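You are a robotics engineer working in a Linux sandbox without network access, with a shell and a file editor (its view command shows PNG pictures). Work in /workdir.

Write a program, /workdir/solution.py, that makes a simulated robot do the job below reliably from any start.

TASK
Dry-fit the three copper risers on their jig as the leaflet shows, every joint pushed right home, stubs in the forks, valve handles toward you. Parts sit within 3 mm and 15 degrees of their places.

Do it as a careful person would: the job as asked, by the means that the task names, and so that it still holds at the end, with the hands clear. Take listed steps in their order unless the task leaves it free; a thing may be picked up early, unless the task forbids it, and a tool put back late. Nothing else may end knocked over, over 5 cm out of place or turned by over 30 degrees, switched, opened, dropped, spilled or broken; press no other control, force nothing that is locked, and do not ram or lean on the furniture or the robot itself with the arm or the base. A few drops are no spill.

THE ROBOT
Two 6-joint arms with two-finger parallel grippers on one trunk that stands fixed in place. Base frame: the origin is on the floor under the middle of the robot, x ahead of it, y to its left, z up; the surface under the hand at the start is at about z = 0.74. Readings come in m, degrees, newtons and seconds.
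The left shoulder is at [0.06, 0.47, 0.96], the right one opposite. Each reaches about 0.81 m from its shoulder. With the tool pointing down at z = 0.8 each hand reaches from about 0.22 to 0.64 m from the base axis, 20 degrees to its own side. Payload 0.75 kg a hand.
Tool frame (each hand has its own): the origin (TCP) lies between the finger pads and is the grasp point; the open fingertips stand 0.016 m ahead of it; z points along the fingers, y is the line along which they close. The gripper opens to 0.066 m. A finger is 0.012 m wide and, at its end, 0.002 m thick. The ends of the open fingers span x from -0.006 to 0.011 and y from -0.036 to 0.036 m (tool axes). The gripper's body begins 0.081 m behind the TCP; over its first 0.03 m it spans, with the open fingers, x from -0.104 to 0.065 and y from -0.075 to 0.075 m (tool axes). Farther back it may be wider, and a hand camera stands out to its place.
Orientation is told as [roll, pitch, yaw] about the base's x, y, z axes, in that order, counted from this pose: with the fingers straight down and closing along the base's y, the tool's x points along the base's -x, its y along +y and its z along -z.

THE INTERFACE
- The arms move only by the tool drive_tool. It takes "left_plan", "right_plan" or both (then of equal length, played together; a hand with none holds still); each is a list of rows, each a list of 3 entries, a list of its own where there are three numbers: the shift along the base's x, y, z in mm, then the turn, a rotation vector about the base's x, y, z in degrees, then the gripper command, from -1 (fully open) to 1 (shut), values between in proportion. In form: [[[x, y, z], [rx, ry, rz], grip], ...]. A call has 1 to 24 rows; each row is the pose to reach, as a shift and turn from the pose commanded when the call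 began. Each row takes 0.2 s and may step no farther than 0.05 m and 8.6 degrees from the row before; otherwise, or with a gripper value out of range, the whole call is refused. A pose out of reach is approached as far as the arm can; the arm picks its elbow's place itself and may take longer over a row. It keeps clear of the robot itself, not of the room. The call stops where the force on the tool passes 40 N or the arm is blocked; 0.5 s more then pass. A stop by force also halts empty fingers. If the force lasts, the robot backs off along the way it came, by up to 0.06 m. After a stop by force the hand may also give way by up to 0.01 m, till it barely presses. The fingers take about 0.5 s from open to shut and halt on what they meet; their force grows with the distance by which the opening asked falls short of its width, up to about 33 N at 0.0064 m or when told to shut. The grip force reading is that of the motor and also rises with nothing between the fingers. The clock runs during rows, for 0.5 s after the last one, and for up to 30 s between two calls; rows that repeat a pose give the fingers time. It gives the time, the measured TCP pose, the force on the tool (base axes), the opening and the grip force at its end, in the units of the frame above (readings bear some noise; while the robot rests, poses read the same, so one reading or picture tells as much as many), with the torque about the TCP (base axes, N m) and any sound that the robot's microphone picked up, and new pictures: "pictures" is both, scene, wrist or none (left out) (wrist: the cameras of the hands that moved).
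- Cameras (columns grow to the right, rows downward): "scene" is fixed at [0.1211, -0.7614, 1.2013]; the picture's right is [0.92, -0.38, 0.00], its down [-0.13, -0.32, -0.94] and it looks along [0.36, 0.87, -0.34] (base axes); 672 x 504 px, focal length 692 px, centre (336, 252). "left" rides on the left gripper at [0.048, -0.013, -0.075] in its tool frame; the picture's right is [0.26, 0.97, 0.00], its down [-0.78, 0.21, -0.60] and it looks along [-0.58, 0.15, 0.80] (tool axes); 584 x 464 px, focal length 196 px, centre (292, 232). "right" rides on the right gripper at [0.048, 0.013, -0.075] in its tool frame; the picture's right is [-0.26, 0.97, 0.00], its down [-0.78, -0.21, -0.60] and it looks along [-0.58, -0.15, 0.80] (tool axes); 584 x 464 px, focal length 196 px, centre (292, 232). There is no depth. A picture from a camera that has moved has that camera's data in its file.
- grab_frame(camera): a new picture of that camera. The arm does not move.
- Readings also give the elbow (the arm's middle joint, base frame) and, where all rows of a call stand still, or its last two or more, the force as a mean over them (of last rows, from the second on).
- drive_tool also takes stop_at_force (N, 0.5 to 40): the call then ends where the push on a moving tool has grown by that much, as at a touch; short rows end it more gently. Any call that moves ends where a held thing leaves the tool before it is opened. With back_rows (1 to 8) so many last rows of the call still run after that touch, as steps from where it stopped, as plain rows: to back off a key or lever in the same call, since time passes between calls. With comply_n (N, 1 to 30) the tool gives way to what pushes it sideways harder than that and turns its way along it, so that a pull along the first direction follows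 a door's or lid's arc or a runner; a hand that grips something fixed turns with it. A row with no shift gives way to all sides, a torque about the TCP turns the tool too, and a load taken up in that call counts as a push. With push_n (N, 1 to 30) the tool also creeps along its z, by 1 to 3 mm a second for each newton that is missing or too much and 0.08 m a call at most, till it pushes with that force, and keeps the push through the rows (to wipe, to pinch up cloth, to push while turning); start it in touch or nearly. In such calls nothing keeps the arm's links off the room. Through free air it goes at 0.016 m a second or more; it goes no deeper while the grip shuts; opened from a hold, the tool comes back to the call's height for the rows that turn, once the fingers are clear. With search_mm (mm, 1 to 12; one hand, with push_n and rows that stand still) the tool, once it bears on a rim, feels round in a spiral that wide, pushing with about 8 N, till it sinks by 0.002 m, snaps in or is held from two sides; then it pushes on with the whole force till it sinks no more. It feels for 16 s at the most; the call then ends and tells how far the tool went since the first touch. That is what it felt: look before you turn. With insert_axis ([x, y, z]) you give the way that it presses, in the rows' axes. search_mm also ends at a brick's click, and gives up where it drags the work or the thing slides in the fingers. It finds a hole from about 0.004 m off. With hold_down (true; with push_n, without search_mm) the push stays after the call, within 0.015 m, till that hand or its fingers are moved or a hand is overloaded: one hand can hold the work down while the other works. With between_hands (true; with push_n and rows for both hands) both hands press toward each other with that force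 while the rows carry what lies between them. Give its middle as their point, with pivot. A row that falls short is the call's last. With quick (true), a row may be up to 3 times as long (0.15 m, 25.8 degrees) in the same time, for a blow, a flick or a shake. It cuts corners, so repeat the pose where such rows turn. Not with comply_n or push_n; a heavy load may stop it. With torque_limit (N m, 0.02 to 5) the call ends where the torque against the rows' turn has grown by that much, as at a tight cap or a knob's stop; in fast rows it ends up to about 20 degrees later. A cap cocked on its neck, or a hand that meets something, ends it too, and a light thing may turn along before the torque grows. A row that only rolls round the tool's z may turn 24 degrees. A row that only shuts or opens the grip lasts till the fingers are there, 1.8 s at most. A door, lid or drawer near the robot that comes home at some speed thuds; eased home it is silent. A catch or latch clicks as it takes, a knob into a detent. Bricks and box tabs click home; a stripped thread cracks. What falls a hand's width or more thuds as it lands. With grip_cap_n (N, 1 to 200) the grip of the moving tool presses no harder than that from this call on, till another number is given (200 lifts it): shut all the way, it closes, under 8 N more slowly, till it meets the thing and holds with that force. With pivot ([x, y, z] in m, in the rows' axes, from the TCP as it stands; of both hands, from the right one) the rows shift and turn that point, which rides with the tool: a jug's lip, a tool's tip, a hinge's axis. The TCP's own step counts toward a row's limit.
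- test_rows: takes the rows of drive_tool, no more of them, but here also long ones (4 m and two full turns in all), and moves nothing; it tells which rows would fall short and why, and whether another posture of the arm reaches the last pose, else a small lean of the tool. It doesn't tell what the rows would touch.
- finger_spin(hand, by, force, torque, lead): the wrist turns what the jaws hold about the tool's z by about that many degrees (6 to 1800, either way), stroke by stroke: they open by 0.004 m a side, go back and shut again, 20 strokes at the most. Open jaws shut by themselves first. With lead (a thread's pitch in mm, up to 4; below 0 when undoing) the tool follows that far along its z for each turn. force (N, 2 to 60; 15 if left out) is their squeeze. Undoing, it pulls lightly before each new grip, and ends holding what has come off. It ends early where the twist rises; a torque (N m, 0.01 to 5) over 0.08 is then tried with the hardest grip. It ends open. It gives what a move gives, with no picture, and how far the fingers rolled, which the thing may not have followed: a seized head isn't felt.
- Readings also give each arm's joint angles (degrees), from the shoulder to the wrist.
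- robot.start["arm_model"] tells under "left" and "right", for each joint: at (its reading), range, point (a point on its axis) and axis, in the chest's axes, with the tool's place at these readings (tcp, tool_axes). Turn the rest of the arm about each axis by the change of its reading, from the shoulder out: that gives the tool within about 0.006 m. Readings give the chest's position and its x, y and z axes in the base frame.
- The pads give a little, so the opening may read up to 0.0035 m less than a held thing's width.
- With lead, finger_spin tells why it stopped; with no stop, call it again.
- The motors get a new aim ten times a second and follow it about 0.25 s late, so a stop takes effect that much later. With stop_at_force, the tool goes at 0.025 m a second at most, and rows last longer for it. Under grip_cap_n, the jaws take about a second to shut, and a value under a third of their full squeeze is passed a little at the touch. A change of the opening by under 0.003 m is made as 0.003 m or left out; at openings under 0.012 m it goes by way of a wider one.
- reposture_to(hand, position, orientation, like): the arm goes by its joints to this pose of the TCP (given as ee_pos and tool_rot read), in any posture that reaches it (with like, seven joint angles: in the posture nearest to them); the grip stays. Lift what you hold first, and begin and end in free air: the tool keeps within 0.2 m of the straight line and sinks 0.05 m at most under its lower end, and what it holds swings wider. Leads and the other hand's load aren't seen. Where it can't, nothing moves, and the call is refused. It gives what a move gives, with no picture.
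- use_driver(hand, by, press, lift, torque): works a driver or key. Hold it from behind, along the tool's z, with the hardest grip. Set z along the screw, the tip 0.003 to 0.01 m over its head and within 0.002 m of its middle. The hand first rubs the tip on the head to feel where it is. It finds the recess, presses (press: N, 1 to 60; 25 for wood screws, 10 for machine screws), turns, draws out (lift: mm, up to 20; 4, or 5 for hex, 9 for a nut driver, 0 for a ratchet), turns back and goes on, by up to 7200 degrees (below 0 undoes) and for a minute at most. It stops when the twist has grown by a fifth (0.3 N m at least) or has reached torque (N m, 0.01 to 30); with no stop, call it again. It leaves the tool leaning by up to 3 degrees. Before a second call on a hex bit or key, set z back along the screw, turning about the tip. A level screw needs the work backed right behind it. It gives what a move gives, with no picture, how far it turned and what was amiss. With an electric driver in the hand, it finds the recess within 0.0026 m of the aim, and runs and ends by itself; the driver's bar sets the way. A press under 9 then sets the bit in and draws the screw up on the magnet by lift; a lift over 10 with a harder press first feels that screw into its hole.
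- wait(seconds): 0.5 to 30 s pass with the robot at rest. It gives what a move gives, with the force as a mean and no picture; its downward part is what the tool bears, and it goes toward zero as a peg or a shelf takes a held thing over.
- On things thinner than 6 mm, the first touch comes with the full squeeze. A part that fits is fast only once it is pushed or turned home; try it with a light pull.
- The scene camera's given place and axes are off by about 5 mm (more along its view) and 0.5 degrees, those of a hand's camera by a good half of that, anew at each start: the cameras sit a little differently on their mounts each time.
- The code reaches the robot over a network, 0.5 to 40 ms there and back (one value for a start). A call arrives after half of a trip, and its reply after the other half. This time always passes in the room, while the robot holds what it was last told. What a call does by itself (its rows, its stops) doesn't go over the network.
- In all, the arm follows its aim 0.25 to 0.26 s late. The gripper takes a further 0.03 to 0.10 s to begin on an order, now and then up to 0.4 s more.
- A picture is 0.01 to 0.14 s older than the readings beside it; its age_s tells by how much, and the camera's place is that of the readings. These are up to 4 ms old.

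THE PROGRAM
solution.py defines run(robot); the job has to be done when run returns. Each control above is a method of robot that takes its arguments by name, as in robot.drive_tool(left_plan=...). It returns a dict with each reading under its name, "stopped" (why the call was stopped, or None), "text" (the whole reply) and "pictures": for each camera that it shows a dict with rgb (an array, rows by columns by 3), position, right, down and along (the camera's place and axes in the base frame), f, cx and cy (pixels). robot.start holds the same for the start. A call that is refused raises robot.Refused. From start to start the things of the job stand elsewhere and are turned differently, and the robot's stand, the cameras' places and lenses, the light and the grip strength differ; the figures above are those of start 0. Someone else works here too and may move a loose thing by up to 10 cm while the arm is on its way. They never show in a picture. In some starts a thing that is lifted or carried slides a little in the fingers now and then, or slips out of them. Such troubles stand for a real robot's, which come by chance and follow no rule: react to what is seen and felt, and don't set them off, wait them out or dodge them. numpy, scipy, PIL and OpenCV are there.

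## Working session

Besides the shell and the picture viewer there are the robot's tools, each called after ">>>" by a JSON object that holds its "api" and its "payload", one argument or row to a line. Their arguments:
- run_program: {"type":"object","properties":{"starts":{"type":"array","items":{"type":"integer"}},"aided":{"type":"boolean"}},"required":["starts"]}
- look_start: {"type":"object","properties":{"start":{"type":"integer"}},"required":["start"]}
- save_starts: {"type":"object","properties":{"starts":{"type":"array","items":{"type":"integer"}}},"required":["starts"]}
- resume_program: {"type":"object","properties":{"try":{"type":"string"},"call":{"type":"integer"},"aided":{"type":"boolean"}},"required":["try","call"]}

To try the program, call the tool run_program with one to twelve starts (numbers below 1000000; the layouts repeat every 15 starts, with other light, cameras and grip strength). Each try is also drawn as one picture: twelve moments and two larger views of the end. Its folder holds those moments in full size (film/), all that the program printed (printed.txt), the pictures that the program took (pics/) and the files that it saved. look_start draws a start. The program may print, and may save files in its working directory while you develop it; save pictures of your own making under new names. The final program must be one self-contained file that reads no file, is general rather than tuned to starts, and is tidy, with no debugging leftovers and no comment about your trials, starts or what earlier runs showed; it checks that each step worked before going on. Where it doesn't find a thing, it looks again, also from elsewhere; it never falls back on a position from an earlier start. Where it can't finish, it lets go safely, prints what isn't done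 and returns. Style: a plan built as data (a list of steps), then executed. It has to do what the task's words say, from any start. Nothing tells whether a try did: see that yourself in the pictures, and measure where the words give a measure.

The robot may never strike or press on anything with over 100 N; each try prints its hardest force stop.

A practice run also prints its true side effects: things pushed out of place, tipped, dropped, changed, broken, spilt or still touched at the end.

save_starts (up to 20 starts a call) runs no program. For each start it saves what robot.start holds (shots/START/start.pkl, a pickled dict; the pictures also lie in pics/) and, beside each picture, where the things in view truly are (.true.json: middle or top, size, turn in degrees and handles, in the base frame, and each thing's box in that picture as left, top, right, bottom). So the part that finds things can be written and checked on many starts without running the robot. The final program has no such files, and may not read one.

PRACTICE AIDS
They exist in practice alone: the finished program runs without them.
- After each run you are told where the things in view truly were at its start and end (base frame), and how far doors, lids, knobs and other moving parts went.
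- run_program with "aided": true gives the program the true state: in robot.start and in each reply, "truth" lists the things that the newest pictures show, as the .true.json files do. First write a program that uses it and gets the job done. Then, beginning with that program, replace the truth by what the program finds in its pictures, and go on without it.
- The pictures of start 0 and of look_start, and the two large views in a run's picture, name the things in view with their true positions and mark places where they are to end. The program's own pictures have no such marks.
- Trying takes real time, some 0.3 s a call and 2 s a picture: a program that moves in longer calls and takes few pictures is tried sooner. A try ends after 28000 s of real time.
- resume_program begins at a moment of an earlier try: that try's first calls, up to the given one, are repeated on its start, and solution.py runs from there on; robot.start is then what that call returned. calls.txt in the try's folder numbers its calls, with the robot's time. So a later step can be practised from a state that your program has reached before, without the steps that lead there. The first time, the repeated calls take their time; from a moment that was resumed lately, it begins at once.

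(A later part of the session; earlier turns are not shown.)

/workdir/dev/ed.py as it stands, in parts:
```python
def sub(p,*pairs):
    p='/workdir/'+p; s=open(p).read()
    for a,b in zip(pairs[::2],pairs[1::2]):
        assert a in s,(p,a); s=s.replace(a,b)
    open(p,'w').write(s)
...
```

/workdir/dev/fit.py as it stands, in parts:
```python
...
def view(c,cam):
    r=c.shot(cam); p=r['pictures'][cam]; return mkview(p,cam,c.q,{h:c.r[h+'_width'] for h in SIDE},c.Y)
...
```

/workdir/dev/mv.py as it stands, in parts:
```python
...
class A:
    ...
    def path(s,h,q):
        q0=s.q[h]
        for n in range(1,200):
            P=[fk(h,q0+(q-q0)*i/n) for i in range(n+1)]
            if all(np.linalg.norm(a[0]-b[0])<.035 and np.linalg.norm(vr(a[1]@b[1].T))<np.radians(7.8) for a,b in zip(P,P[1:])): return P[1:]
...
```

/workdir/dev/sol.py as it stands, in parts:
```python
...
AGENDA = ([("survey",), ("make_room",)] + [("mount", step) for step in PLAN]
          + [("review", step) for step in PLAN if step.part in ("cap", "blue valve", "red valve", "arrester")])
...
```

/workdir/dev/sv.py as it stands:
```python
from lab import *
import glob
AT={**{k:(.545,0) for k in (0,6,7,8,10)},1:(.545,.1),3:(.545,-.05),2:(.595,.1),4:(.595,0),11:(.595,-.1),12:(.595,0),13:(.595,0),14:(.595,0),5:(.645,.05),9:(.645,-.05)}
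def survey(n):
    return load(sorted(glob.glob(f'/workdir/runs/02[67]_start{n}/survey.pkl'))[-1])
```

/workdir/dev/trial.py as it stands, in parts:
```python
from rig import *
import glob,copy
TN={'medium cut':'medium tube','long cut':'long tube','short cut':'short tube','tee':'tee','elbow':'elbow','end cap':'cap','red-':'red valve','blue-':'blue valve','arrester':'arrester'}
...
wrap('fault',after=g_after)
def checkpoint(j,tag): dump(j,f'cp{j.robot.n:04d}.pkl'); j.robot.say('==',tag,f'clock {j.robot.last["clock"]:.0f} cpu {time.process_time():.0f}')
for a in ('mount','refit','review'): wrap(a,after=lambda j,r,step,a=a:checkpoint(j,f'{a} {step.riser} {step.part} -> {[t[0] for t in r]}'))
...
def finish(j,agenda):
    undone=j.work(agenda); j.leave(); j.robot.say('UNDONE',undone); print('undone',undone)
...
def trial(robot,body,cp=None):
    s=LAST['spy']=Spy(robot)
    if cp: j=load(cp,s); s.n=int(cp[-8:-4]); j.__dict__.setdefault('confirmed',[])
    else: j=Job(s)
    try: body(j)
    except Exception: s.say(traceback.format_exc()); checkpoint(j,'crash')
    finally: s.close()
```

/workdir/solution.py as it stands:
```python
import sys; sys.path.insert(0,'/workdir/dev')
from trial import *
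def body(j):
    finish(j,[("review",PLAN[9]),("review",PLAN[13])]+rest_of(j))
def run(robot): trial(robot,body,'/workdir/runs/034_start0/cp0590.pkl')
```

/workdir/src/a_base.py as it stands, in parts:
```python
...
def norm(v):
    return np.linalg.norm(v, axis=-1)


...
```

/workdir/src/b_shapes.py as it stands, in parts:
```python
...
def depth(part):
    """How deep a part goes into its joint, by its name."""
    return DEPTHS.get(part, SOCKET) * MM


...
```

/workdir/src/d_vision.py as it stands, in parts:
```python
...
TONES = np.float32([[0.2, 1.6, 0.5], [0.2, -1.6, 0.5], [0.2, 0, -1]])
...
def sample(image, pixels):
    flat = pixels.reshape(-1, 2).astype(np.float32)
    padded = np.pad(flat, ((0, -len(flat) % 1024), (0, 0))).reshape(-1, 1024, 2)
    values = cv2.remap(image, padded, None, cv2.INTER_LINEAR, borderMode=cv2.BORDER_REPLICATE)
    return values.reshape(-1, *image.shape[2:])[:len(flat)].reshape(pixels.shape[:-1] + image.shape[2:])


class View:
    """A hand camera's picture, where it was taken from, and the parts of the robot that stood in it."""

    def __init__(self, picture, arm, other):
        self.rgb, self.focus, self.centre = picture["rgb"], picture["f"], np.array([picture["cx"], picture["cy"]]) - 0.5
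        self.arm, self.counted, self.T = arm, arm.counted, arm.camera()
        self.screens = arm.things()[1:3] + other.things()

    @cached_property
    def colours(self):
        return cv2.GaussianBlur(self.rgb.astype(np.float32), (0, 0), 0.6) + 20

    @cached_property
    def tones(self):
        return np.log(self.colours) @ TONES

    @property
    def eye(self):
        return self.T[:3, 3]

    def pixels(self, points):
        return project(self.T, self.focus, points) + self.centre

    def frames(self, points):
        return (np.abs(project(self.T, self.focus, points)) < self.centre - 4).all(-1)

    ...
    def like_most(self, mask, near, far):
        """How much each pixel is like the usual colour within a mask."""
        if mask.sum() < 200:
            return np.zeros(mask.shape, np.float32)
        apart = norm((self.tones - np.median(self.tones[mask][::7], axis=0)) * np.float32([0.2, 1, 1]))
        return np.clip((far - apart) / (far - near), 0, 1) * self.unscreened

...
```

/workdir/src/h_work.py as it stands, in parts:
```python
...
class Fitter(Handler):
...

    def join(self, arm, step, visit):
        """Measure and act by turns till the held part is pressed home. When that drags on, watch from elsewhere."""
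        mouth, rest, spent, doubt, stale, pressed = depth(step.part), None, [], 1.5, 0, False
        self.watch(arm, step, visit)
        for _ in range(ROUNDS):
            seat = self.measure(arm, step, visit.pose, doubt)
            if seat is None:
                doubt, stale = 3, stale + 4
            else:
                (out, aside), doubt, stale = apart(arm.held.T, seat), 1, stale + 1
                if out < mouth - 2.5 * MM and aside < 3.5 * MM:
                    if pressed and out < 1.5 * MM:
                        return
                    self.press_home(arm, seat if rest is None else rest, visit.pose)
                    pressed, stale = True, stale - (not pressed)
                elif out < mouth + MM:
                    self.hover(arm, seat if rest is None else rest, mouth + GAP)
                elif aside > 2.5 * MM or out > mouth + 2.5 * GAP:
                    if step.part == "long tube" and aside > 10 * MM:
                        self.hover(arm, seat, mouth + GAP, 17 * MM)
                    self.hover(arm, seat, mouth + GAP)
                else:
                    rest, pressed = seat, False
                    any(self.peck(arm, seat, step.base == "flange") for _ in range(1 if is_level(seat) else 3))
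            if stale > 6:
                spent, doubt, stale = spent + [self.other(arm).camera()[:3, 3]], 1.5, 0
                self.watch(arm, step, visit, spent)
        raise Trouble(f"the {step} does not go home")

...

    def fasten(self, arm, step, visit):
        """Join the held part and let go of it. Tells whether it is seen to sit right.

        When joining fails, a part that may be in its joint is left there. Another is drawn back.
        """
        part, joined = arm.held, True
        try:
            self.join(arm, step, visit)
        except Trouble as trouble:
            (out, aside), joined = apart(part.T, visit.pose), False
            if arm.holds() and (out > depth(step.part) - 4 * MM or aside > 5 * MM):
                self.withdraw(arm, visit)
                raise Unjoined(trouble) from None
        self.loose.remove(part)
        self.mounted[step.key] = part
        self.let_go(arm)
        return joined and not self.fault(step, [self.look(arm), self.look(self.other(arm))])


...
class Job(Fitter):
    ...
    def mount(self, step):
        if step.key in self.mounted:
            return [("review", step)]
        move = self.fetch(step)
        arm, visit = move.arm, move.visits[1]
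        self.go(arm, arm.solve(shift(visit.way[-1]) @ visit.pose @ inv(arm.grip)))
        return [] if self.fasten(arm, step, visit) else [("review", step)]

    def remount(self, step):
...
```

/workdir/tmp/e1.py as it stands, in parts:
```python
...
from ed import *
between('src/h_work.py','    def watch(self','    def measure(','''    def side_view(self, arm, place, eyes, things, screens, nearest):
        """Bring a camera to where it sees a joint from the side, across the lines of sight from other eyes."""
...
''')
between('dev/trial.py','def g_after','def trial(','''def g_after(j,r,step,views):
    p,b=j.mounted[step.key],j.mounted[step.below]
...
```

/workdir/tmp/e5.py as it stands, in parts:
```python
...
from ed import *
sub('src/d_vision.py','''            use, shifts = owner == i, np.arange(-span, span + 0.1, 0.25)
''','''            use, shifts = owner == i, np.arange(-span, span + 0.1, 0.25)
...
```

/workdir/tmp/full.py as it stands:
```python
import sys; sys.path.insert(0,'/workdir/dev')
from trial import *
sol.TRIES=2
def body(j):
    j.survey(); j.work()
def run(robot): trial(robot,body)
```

View /workdir/runs/039_start0/film.png

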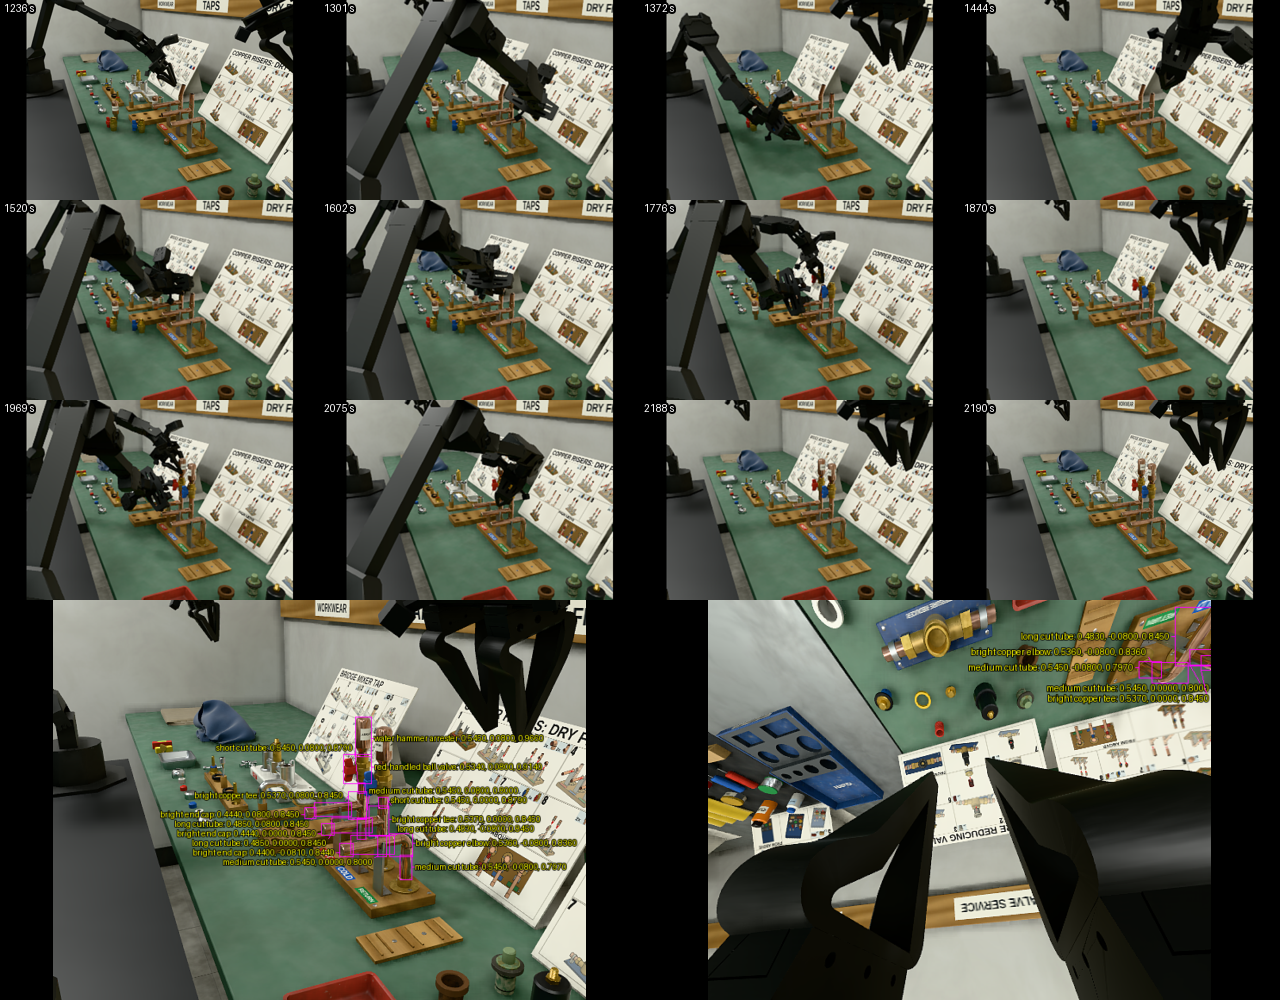

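```bash
cd /workdir; for r in runs/026_start* runs/027_start* runs/033*; do echo $r $(stat -c %y $r/solution.py | cut -c12-19) $(ls -t --time-style=full-iso -l $r/pics | tail -1 | cut -c45-56) $(ls -t --time-style=full-iso -l $r/pics | sed -n 2p | cut -c45-56) $(tail -1 $r/calls.txt); done; cat tmp/t8.py; cat dev/ghost.py; cat tmp/p2.py; cat src/e_survey.py
```

```text
runs/026_start0 21:46:55 0:00:00.0000 0:00:00.0000 45 98.4 s drive_tool
runs/026_start1 21:46:27 0:00:00.0000 0:00:00.0000 47 101.5 s drive_tool
runs/026_start2 21:46:56 0:00:00.0000 0:00:00.0000 46 100.3 s drive_tool
runs/026_start3 21:46:28 0:00:00.0000 0:00:00.0000 46 101.1 s drive_tool
runs/026_start4 21:46:27 0:00:00.0000 0:00:00.0000 46 99.0 s drive_tool
runs/026_start5 21:46:54 0:00:00.0000 0:00:00.0000 45 99.4 s drive_tool
runs/026_start7 21:46:27 0:00:00.0000 0:00:00.0000 46 99.2 s drive_tool
runs/027_start10 22:03:50 0:00:00.0000 0:00:00.0000 45 99.5 s drive_tool
runs/027_start11 22:03:14 0:00:00.0000 0:00:00.0000 47 100.6 s drive_tool
runs/027_start12 22:03:50 0:00:00.0000 0:00:00.0000 46 99.5 s drive_tool
runs/027_start13 22:03:15 0:00:00.0000 0:00:00.0000 46 99.1 s drive_tool
runs/027_start14 22:03:15 0:00:00.0000 0:00:00.0000 46 99.7 s drive_tool
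runs/027_start6 22:03:50 0:00:00.0000 0:00:00.0000 46 100.0 s drive_tool
runs/027_start8 22:03:15 0:00:00.0000 0:00:00.0000 46 99.6 s drive_tool
runs/027_start9 22:03:48 0:00:00.0000 0:00:00.0000 46 99.8 s drive_tool
runs/033_start0 00:00:20 0:00:00.0000 0:00:00.0000 327 726.0 s drive_tool
runs/033_start13 00:00:21 0:00:00.0000 0:00:00.0000 45 93.8 s drive_tool
import sys; sys.path.insert(0,'/workdir/dev')
from sv import *
ALL=['medium tube']*3+['tee']*2+['elbow']+['long tube']*3+['cap']*3+['short tube']*2+['red valve','blue valve']+['arrester']*2
for n in map(int,sys.argv[1:]):
    j,V,P,T=load(f'/workdir/tmp/sv{n}.pkl'); j.furnish(j.jig.T,P); t=time.time()
    F=find_parts(Chart(V,j.jig.T),ALL,j.fixtures,False); truth=truth_parts(T); out=[]
    for p in truth: p.T=j.D@p.T
    for p in F:
        near=min(truth,key=lambda q:norm((q.middle-p.middle)[:2])); d=norm(near.middle-p.middle)/MM
        if near.name==p.name and d<12:
            truth.remove(near); a=min(norm(to_rotvec((near.T@L)[:3,:3]@p.T[:3,:3].T)) for L in p.shape.likenesses)/DEG
            if d>2.5 or (not p.shape.round and a>5): out.append(f'{p.name} off {d:.1f} {a:.0f}')
        else: out.append(f'+{p.name}{(apply(inv(j.jig.T),p.middle)/MM).round().astype(int).tolist()}')
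        if not truth: truth=[Thing('',JIG,np.eye(4))]
    print(n,len(F),f'{time.time()-t:.0f}s',out,'missed',[p.name for p in truth if p.name])
    j.parts=F; dump(j,f'/workdir/tmp/w{n}.pkl')
from rig import *
def worldn(n):
    "a planner with the parts found in layout n"
    j0,V,P,T=load(f'/workdir/tmp/sv{n}.pkl'); w=load(f'/workdir/tmp/w{n}.pkl')
    j=Job.__new__(Job); j.arms=w.arms; j.left,j.right=w.arms; j.mounted={}; j.places={}; j.furnish(w.jig.T,P); j.loose=w.parts
    for a in j.arms: a.bias=np.eye(4); a.grasp=None; a.excess=np.zeros(6); a.__dict__.pop('friction',None)
    if n==1:
        k=KINDS['blue valve']; j.loose.append(Thing('blue valve',k,j.bench@frame(turn(2,1.),(-.264,.27,0))@k.rests[0]))
    return j
def ghostly(j):
    j.rows=0; j.posts=[]
    def move(paths,pace=30*MM,free=True):
        for a,p in paths.items():
            j.rows+=len(a.schedule(np.atleast_2d(p),pace)[0])+2.5
            a.counted=np.atleast_2d(p)[-1]-a.offset; a.aim=a.counted-a.sag(a.counted)
            if a.held: a.held.T=a.pose()@a.grip
    def jaws(a,o): a.opening=o; a.width=o if o else j.w-.002
    grip=j.grip
    def g(arm,part,grasp,tool): j.w=part.shape.grasps.width[grasp]; grip(arm,part,grasp,tool); part.T=arm.pose()@arm.grip
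    def join(arm,step,visit):
        t=time.process_time(); j.watch(arm,step,visit); o=j.other(arm); w=o.camera()[:3,3]-visit.pose[:3,3]; w0=arm.camera()[:3,3]-visit.pose[:3,3]
        print(f'      watch d{norm(w)/MM:.0f} axis{angle_between(w,visit.pose[:3,2])/DEG:.0f} own{angle_between(w,w0)/DEG:.0f} {time.process_time()-t:.1f}s')
        j.slide(arm,shift(visit.way[1])@visit.tool); j.slide(arm,visit.tool); j.posts.append((step,arm.name,arm.q,arm.grip,visit.pose)); print('      q',(arm.q/DEG).round())
    j.move=move; j.ease=lambda a:None; j.push=lambda a,T,*x:j.slide(a,T); j.set_jaws=jaws; j.look=lambda a:None; j.sights=lambda *a:True; j.grip=g; j.join=join; j.gauge=lambda *a:None
    sol.fit=lambda *a,**k:None
    take=j.take
    def tk(part,m): print('    take',told(j,part,m),flush=True); take(part,m)
    j.take=tk
import sys; sys.path.insert(0,'/workdir/dev')
from ghost import *
for n in map(int,sys.argv[1:]):
    j=worldn(n); ghostly(j); print('LAYOUT',n,j.jig.T[:2,3]); t0=t=time.process_time()
    j.make_room(); print(f'  room {time.process_time()-t:.1f}s')
    for step in PLAN:
        for k in range(3):
            t=time.process_time()
            try: j.mount(step); print('  ',step.riser,step.part,f'{time.process_time()-t:.1f}s',flush=True); break
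            except Trouble as e:
                print('  TROUBLE',step,e,traceback.format_exc().count('\n'),[f.name for f in traceback.extract_tb(e.__traceback__)],flush=True)
                for a in j.arms:
                    if a.held: a.held.T=j.bench@shift((-.2,0,0))@a.held.shape.rests[0]; a.held=None
                    a.counted=PARK-a.offset
    pickle.dump(j.posts,open(f'/workdir/tmp/posts{n}.pkl','wb')); print('DONE',n,f'cpu {time.process_time()-t0:.0f} sim {j.rows*.2:.0f}')


# ---------------------------------------------------------------- calibrating the arms

def match_features(views):
    """Features seen twice: the numbers of the two views, and the rays in their cameras' axes."""
    sift, found = cv2.SIFT_create(2500, contrastThreshold=0.02, enable_precise_upscale=True), []
    for view in views:
        grey = cv2.cvtColor(view.rgb, cv2.COLOR_RGB2GRAY)
        dark = cv2.morphologyEx((grey < 0.45 * np.median(grey)).astype(np.uint8), cv2.MORPH_OPEN, np.ones((9, 9)))
        keys, marks = sift.detectAndCompute(grey, 1 - cv2.dilate(dark, np.ones((11, 11))))
        rays = np.c_[(np.array([key.pt for key in keys]) - view.centre) / view.focus, np.ones(len(keys))]
        found.append((unit(rays), np.sqrt(marks / marks.sum(1, keepdims=True))))
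    pairs, rays = [], []
    for (a, (rays_a, marks_a)), (b, (rays_b, marks_b)) in itertools.combinations(enumerate(found), 2):
        alike, rows = marks_a @ marks_b.T, np.arange(len(marks_a))
        best = alike.argmax(1)
        first, mutual = alike[rows, best], alike.argmax(0)[best] == rows
        alike[rows, best] = 0
        sure = mutual & (1 - first < 0.5 * (1 - alike.max(1)))
        pairs.append(np.tile((a, b), (sure.sum(), 1)))
        rays.append(np.stack([rays_a[sure], rays_b[best[sure]]], 1))
    return np.vstack(pairs), np.vstack(rays)


def calibrate(arms, views):
    """Find the joints' offsets and the cameras' mounts that make matching rays meet. Gives the points where they do."""
    pairs, rays = match_features(views)
    scale = np.tile([2 * DEG] * 6 + [3 * MM] * 3 + [0.3 * DEG] * 3, 2)

    def cast(state):
        for arm, values in zip(arms, (state * scale).reshape(2, 12)):
            arm.offset, arm.mount = values[:6], values[6:]
        for view in views:
            view.T = view.arm.camera(view.counted + view.arm.offset)
        T = np.array([view.T for view in views])[pairs]
        return T[..., :3, 3], np.einsum("nkij,nkj->nki", T[..., :3, :3], rays)

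    def misses(state):
        eyes, ways = cast(state)
        normals = np.cross(unit(eyes[:, 1] - eyes[:, 0])[:, None], ways)
        return (normals[:, 0] * ways[:, 1]).sum(1) / norm(norm(normals))

    state, crowd = np.zeros(24), np.bincount(pairs @ (len(views), 1))[pairs @ (len(views), 1)]
    for blur in np.geomspace(3 * DEG, 0.1 * DEG, 14):
        miss = misses(state)
        J = np.stack([(misses(state + 1e-3 * e) - miss) / 1e-3 for e in np.eye(24)], 1)
        weighted = J.T / ((blur ** 2 + miss ** 2) ** 2 / blur ** 2 * (1 + crowd / 30))
        state -= np.linalg.solve(weighted @ J + np.eye(24), weighted @ miss + state)
    sound = np.abs(misses(state)) < 0.15 * DEG
    if sound.sum() < 500:
        raise Trouble("too few features match between the pictures")
    eyes, ways = (a[sound] for a in cast(state))
    normal = np.cross(ways[:, 0], ways[:, 1])
    far = (np.cross(eyes[:, 1] - eyes[:, 0], ways[:, 1]) * normal).sum(1) / (normal * normal).sum(1)
    return (eyes[:, 0] + far[:, None] * ways[:, 0])[(norm(normal) > 0.2) & (far > 0.05)]


# ---------------------------------------------------------------- finding the furniture

def find_jig(views):
    """The jig's frame: first by its red, blue and green labels, then by its outline."""
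    chart, size = shift((0.3, -0.4, BENCH_HEIGHT + BOARD * MM)), (200, 320)
    x, y, yaw = grid(np.arange(size[0]), np.arange(size[1]), np.arange(-20, 21, 4) * DEG)
    seen, score = sum(view.from_above(view.unscreened, chart, size) for view in views), 1
    for riser, tone, sign, least in (("hot", 1, 1, 0.8), ("cold", 2, -1, 0.25), ("return", 1, -1, 0.5)):
        share = sum(view.from_above((sign * view.tones[..., tone] > least) * view.unscreened, chart, size) for view in views)
        share = cv2.blur(share / (seen + 2), (19, 5)) - cv2.blur(share / (seen + 2), (31, 17))
        label = np.c_[y, x] + (turn(2, yaw) @ (-68, RISERS[riser], 0))[:, 1::-1] * MM / CELL
        score = score * sample(share, label).clip(0)
    best = score.argmax()
    jig = Thing("jig", JIG, chart @ frame(turn(2, yaw[best]), (x[best] * CELL, y[best] * CELL, 0)))
    for doubt in (4, 2):
        share = fit(views, [jig], {jig: spread(np.eye(3), doubt, doubt / 8 * np.array([1, 1, 3]))}, shaky=(0.3, 0.08))[jig]
    if share < 0.4:
        raise Trouble("the jig is not to be seen")
    return jig.T


def wedge(foot, ys):
    """The room taken by a leaflet that leans back from a line on the bench."""
    return Hull([(foot + x, y, z) for x, z in ((0, -BOARD), (300, -BOARD), (300, 270), (166, 270)) for y in ys], False)


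NEIGHBOURS += [Shape(wedge(102, (314, 800))), Shape(wedge(73, (-800, -280)))]
LEAFLET = Shape(wedge(-2, (-228, 228)))


def find_leaflet(points, jig):
    """The frame of the leaflet's foot, from the printed features behind the jig."""
    points = apply(inv(jig), points)
    points = points[(points[:, 0] > 0.04) & (np.abs(points[:, 1]) < 0.28) & (np.abs(points[:, 2] - 0.12) < 0.12)]
    points = points[::len(points) // 800 + 1]
    yaw, foot = grid(np.arange(-25, 25, 0.5) * DEG, np.arange(0.02, 0.3, 2 * MM))
    ahead = np.c_[np.cos(yaw), np.sin(yaw)] @ points[:, :2].T - (points[:, 2] + BOARD * MM) * np.tan(30 * DEG)
    near = np.abs(ahead - foot[:, None]) < 4 * MM
    best = near.sum(1).argmax()
    middle = np.percentile(points[near[best]] @ turn(2, yaw[best])[:, 1], (2, 98)).mean()
    return jig @ frame(turn(2, yaw[best])) @ shift((foot[best], middle, 0))


# ---------------------------------------------------------------- finding the parts

SIZE, LAYER, LAYERS = (204, 284), 6 * MM, 17


def opaque(things):
    """The things whose shapes are true enough to tell what they hide."""
    return [thing for thing in things if thing.shape in (JIG, RACK, FLANGE, *KINDS.values())]


def on_bench(part, mm):
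    """The spread of a part that rests on the bench."""
    return spread(np.eye(3), (mm, mm, 0.8), (0.5, 0.5, 0.1 if part.shape.spins_freely(part.T) else 6), part.middle - part.T[:3, 3])


class Chart:
    """How solid the space over the bench is: what shows as mat or wood from most sides is empty."""

    def __init__(self, views, jig):
        self.views, self.holes, self.T = views, jig @ RACK_HOLES, jig @ shift(np.array([-308, -320, -BOARD]) * MM)
        woods = [Thing("", Shape(shape.solids[0]), jig) for shape in (CRADLE, JIG, RACK)]
        tops = [wood.shape.solids[0].corners[:, 2].max() + BOARD * MM for wood in woods]
        empty, seen = np.zeros((2, LAYERS, *SIZE), np.float32)
        for view in views:
            masks, redness = [view.covered([wood]) for wood in woods], view.tones[..., 1] * view.unscreened
            mat = view.like_most(redness < -0.15, 0.12, 0.27)
            wood = view.like_most((redness > 0.15) & np.any(masks, 0), 0.06, 0.15)
            grounds = list(itertools.accumulate([mat] + [wood * mask for mask in masks], np.maximum))
            for k, z in enumerate((np.arange(LAYERS) + 0.6) * LAYER):
                empty[k] += view.from_above(grounds[np.searchsorted(tops, z)], self.T @ shift(z * Z), SIZE)
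                seen[k] += view.from_above(view.unscreened, self.T @ shift(z * Z), SIZE)
        self.solid = np.pad((np.exp(-5 * empty / (seen + 1)) - 0.4) * (seen > 1.5), ((0, 5), (0, 0), (0, 0)))

    def cells(self, thing, margin):
        """The cells within a margin of a thing."""
        corners = apply(inv(self.T) @ thing.T, np.vstack([s.corners for s in thing.shape.solids])) / (CELL, CELL, LAYER)
        x, y, k = grid(*[np.arange(max(int(low) - 2, 0), min(int(high) + 3, size))
                         for low, high, size in zip(corners.min(0), corners.max(0), (*SIZE, LAYERS))])
        inside = thing.shape.distance(apply(inv(thing.T) @ self.T, np.c_[x, y, k + 0.6] * (CELL, CELL, LAYER))) < margin
        return k[inside], x[inside], y[inside]

    def lacks(self, part):
        values = self.solid[self.cells(part, -1.5 * MM)]
        return len(values) > 0 and values.mean() < -0.25

    def explain(self, things):
        """Leave out what is known, and list the spots where something else stands on a floor."""
        taken = np.zeros(self.solid.shape, bool)
        for thing in things:
            taken[self.cells(thing, 1.5 * MM)] = True
        self.unknown, floor = self.solid * ~taken, np.minimum(taken.argmin(0), 6)
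        spots = np.take_along_axis(self.unknown, floor[None] + 1, 0)[0] > 0
        self.spots = np.c_[np.argwhere(spots), floor[spots]]

    def guesses(self, kind, rest, highest, count, tried):
        """The poses in which a resting part stands out best from its surroundings, with that contrast."""
        cells = np.stack(grid(np.arange(-24, 25), np.arange(-24, 25), np.arange(15)), 1)
        points = (cells + 0.6 * Z) * (CELL, CELL, LAYER)
        outside = kind.distance(apply(inv(rest), points))
        anchor = shift(-points[(outside < 0) & (cells[:, 2] == 1)].mean(0) * (1, 1, 0))
        core, shell = (RNG.permutation(points[mask])[:150] for mask in (outside < -MM, np.abs(outside - 5 * MM) < 2 * MM))
        weights = np.float32(np.r_[np.full(len(core), 1 / len(core)), np.full(len(shell), -1 / len(shell))])
        turns = frame(turn(2, np.arange(0, 1 if kind.spins_freely(rest) else 360, 8) * DEG)) @ anchor
        spots, strides = self.spots[self.spots[:, 2] <= highest], np.array([SIZE[1], 1, SIZE[0] * SIZE[1]])
        steps = [np.rint(apply(T, np.vstack([core, shell])) / (CELL, CELL, LAYER) - 0.6 * Z).astype(int) for T in turns]
        scores = np.array([self.unknown.take((spots @ strides)[:, None] + step @ strides, mode="wrap") @ weights for step in steps])
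        poses, scores = self.T @ shift(spots * (CELL, CELL, LAYER)) @ turns[scores.argmax(0)] @ rest, scores.max(0)
        middles = placed(poses, kind.middle)
        for middle in tried:
            scores[norm(middles - middle) < 6 * MM] = 0
        while count and scores.max(initial=0) > 0.05:
            best, count = scores.argmax(), count - 1
            tried.append(middles[best])
            yield poses[best], scores[best]
            scores[norm(middles - middles[best]) < (15 if kind.round else 8) * MM] = 0

    def outlined(self, part, things):
        """Fit a resting part in the views that show it best. Gives the share of its outline that was found."""
        points = apply(part.T, part.shape.skin[::len(part.shape.skin) // 12])
        views = sorted(self.views, key=lambda view: -np.mean(
            view.frames(points) & ~hidden(points, view.eye, view.screens[:2] + things)) ** 2 / norm(view.eye - part.middle))
        return fit(views[:6], things, {part: on_bench(part, 2.5)}, shaky=(0.4, 0.1), reach=8)[part]

    def handle_colour(self, valve):
        points = apply(valve.T, valve.shape.solids[-1].surface(4 * MM))
        tones = np.vstack([sample(view.tones, view.pixels(points))[view.frames(points)] for view in self.views])
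        return "red" if (tones[:, 1] > 0.9).sum() > (tones[:, 2] < -0.35).sum() else "blue"


def find_parts(chart, wanted, known, anyhow):
    """Look for parts by name: in their usual rests on the bench or in their holders, or else in any rest, on the jig too."""
    guesses, found, tried, screens = [], {}, {}, opaque(known)
    for effort in (3, 4, 6, 9):
        sure = [part for part, share in found.items() if share > 0.54]
        chart.explain(known + sure)
        for name in sorted(set(wanted)):
            kind, count = KINDS[name], wanted.count(name) - sum(part.name == name for part in sure)
            poses = [(hole, 0.7) for hole in chart.holes if name == "medium tube" and effort < 5]
            for i, rest in enumerate(kind.rests if anyhow else kind.rests[:name != "medium tube"]):
                if count:
                    poses += chart.guesses(kind, rest, 4 if anyhow else 1, count + effort, tried.setdefault((name, i), []))
            for pose, contrast in poses:
                part = Thing(name, kind, pose)
                share = chart.outlined(part, screens + [other for other in found if not overlap(part, [other], 3 * MM)])
                solid = [thing for thing in known if thing.shape is not RACK or name != "medium tube"]
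                if share > 0.42 + 0.08 * anyhow and not overlap(part, solid, 4 * MM):
                    if "valve" not in name or chart.handle_colour(part) in name:
                        guesses.append((share + 0.3 * contrast, part, share))
        found = {}
        for _, part, share in sorted(guesses, key=lambda guess: -guess[0]):
            if sum(other.name == part.name for other in found) < wanted.count(part.name) and not overlap(part, found, 3 * MM):
                found[part] = share
    return list(found)
```

```bash
cd /workdir; head -3 runs/026_start0/exp.txt runs/026_start1/exp.txt runs/026_start5/exp.txt | cut -c1-150; mkdir -p tmp/wold; cp tmp/w[0-9]*.pkl tmp/wold/; sed -i 's/; j.furnish(j.jig.T,P); t=time.time()/; j.mounted={}; j.places={}; j.loose=[]; j.furnish(j.jig.T,P); t=time.time()/' tmp/t8.py; sed -i "s/'missed',\[p.name for p in truth if p.name\])/'missed',[p.name for p in truth if p.name],__import__('resource').getrusage(0).ru_maxrss\/\/1000,flush=True)/" tmp/t8.py; export OMP_NUM_THREADS=1; (python3 tmp/t8.py 0 2 4 6 8 10 12 14 > tmp/a.txt 2>&1 & python3 tmp/t8.py 1 3 5 7 9 11 13 > tmp/b.txt 2>&1; wait); cat tmp/a.txt tmp/b.txt
```

```text
==> runs/026_start0/exp.txt <==
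[45 110s] photos 21:48:45
[45 112s] 2205
[45 112s] checkpoint survey

==> runs/026_start1/exp.txt <==
[47 110s] photos 21:48:18
[47 112s] 1698
[47 112s] checkpoint survey

==> runs/026_start5/exp.txt <==
[45 108s] photos 21:48:43
[45 111s] 2220
[45 111s] checkpoint survey
0 18 7s ['short tube off 2.7 53', '+arrester[-203, 254, 22]'] missed [] 346
2 18 6s ['+blue valve[-253, 78, 6]', '+arrester[72, 77, 21]'] missed [] 416
4 18 7s ['+blue valve[-182, 92, 8]', '+arrester[-83, 132, 22]'] missed [] 565
6 18 7s ['+arrester[-156, 130, 22]'] missed [] 565
8 18 7s ['+arrester[-204, -74, 22]', '+blue valve[-240, 52, 6]'] missed [] 575
10 18 8s ['+blue valve[-250, 19, 7]', '+arrester[-135, 117, 22]'] missed [] 579
12 18 5s ['+arrester[-285, 117, 22]', '+blue valve[-261, 52, 7]'] missed [] 579
14 18 5s ['+blue valve[-174, 103, 7]', '+arrester[-237, 43, 23]'] missed [] 579
1 18 9s ['+arrester[68, -129, 22]', '+blue valve[-266, 272, 6]'] missed [] 349
3 18 5s ['short tube off 2.8 177', '+arrester[-186, 324, 22]', '+blue valve[-141, 118, 6]', 'red valve off 2.6 8'] missed [] 510
5 18 6s ['short tube off 2.9 16', '+arrester[68, 194, 22]', '+blue valve[-249, -26, 7]'] missed [] 558
7 18 8s ['+blue valve[-222, 76, 6]', '+arrester[-96, 9, 22]'] missed [] 564
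9 18 6s ['+arrester[-177, 229, 23]', '+blue valve[-206, 83, 7]'] missed [] 564
11 18 6s ['+blue valve[-259, 54, 8]', '+arrester[-94, 73, 23]'] missed [] 564
13 18 6s ['+arrester[-182, 154, 23]', '+blue valve[-242, 76, 7]'] missed [] 564
```

```bash
cd /workdir; df -h /workdir | tail -1; du -sh runs tmp; python3 - <<'E'
import sys; sys.path.insert(0,'dev')
from ed import *
sub('src/d_vision.py','''    @cached_property
    def tones(self):''','''    @property
    def tones(self):''',
'''        apart = norm((self.tones - np.median(self.tones[mask][::7], axis=0)) * np.float32([0.2, 1, 1]))''','''        tones = self.tones
        apart = norm((tones - np.median(tones[mask][::7], axis=0)) * np.float32([0.2, 1, 1]))''')
sub('src/e_survey.py','''np.vstack([sample(view.tones, view.pixels(points))[view.frames(points)] for view in self.views])''','''np.log(np.vstack([sample(view.colours, view.pixels(points))[view.frames(points)] for view in self.views])) @ TONES''')
sub('src/h_work.py','''    def join(self, arm, step, visit):''','''    def join(self, arm, step, visit, doubt):''',
'''mouth, rest, spent, doubt, stale, pressed = depth(step.part), None, [], 1.5, 0, False''','''mouth, rest, spent, stale, pressed = depth(step.part), None, [], 0, False''',
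'''    def fasten(self, arm, step, visit):''','''    def fasten(self, arm, step, visit, doubt=1.5):''','self.join(arm, step, visit)','self.join(arm, step, visit, doubt)',
'''        self.fasten(arm, step, visit)
''','''        self.fasten(arm, step, visit, 3)
''')
sub('dev/trial.py','''cpu {time.process_time():.0f}''','''cpu {time.process_time():.0f} mem {resource.getrusage(0).ru_maxrss//1000}''','import glob,copy','import glob,copy,resource')
E
python3 build.py; cat build.py; cat > solution.py <<'E'
import sys; sys.path.insert(0,'/workdir/dev')
from trial import *
def body(j): finish(j,AGENDA)
def run(robot): trial(robot,body)
E
cp solution.py tmp/full.py; OMP_NUM_THREADS=1 python3 tmp/t8.py 4 0; head -30 src/a_base.py
```

```text
/dev/vda        252G  3.7G   78G   5% /
1.7G	runs
464M	tmp
import glob,sys
s=''.join(open(f).read() for f in sorted(glob.glob('/workdir/src/[a-z]_*.py')))
open('/workdir/dev/sol.py','w').write(s)
if 'final' in sys.argv: open('/workdir/solution.py','w').write(s)
4 18 7s ['+blue valve[-182, 92, 8]', '+arrester[-82, 132, 22]'] missed [] 350
0 18 6s ['+arrester[-203, 254, 22]', 'short tube off 3.1 53'] missed [] 439
"""Dry-fits the three copper risers on their jig.

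Both hands first photograph the bench. The pictures calibrate the arms and give the places of the jig, the
leaflet and the parts. Then the steps in PLAN are done in turn: one hand brings a part to its joint, the other
hand's camera measures part and joint, and the part is eased in, pushed home and checked in new pictures.

Lengths are in metres and angles in radians, except in the tables of shapes (mm) and where a name says degrees.
"""
import itertools
from collections import Counter, namedtuple
from functools import cached_property

import cv2
import numpy as np
from scipy.linalg import block_diag
from scipy.ndimage import uniform_filter1d
from scipy.sparse.csgraph import dijkstra
from scipy.spatial import ConvexHull
from scipy.spatial.transform import Rotation

MM, DEG = 1e-3, np.pi / 180
X, Y, Z = np.eye(3)
RNG = np.random.default_rng(0)


class Trouble(Exception):
    """A step did not work out."""


class Missing(Trouble):
```

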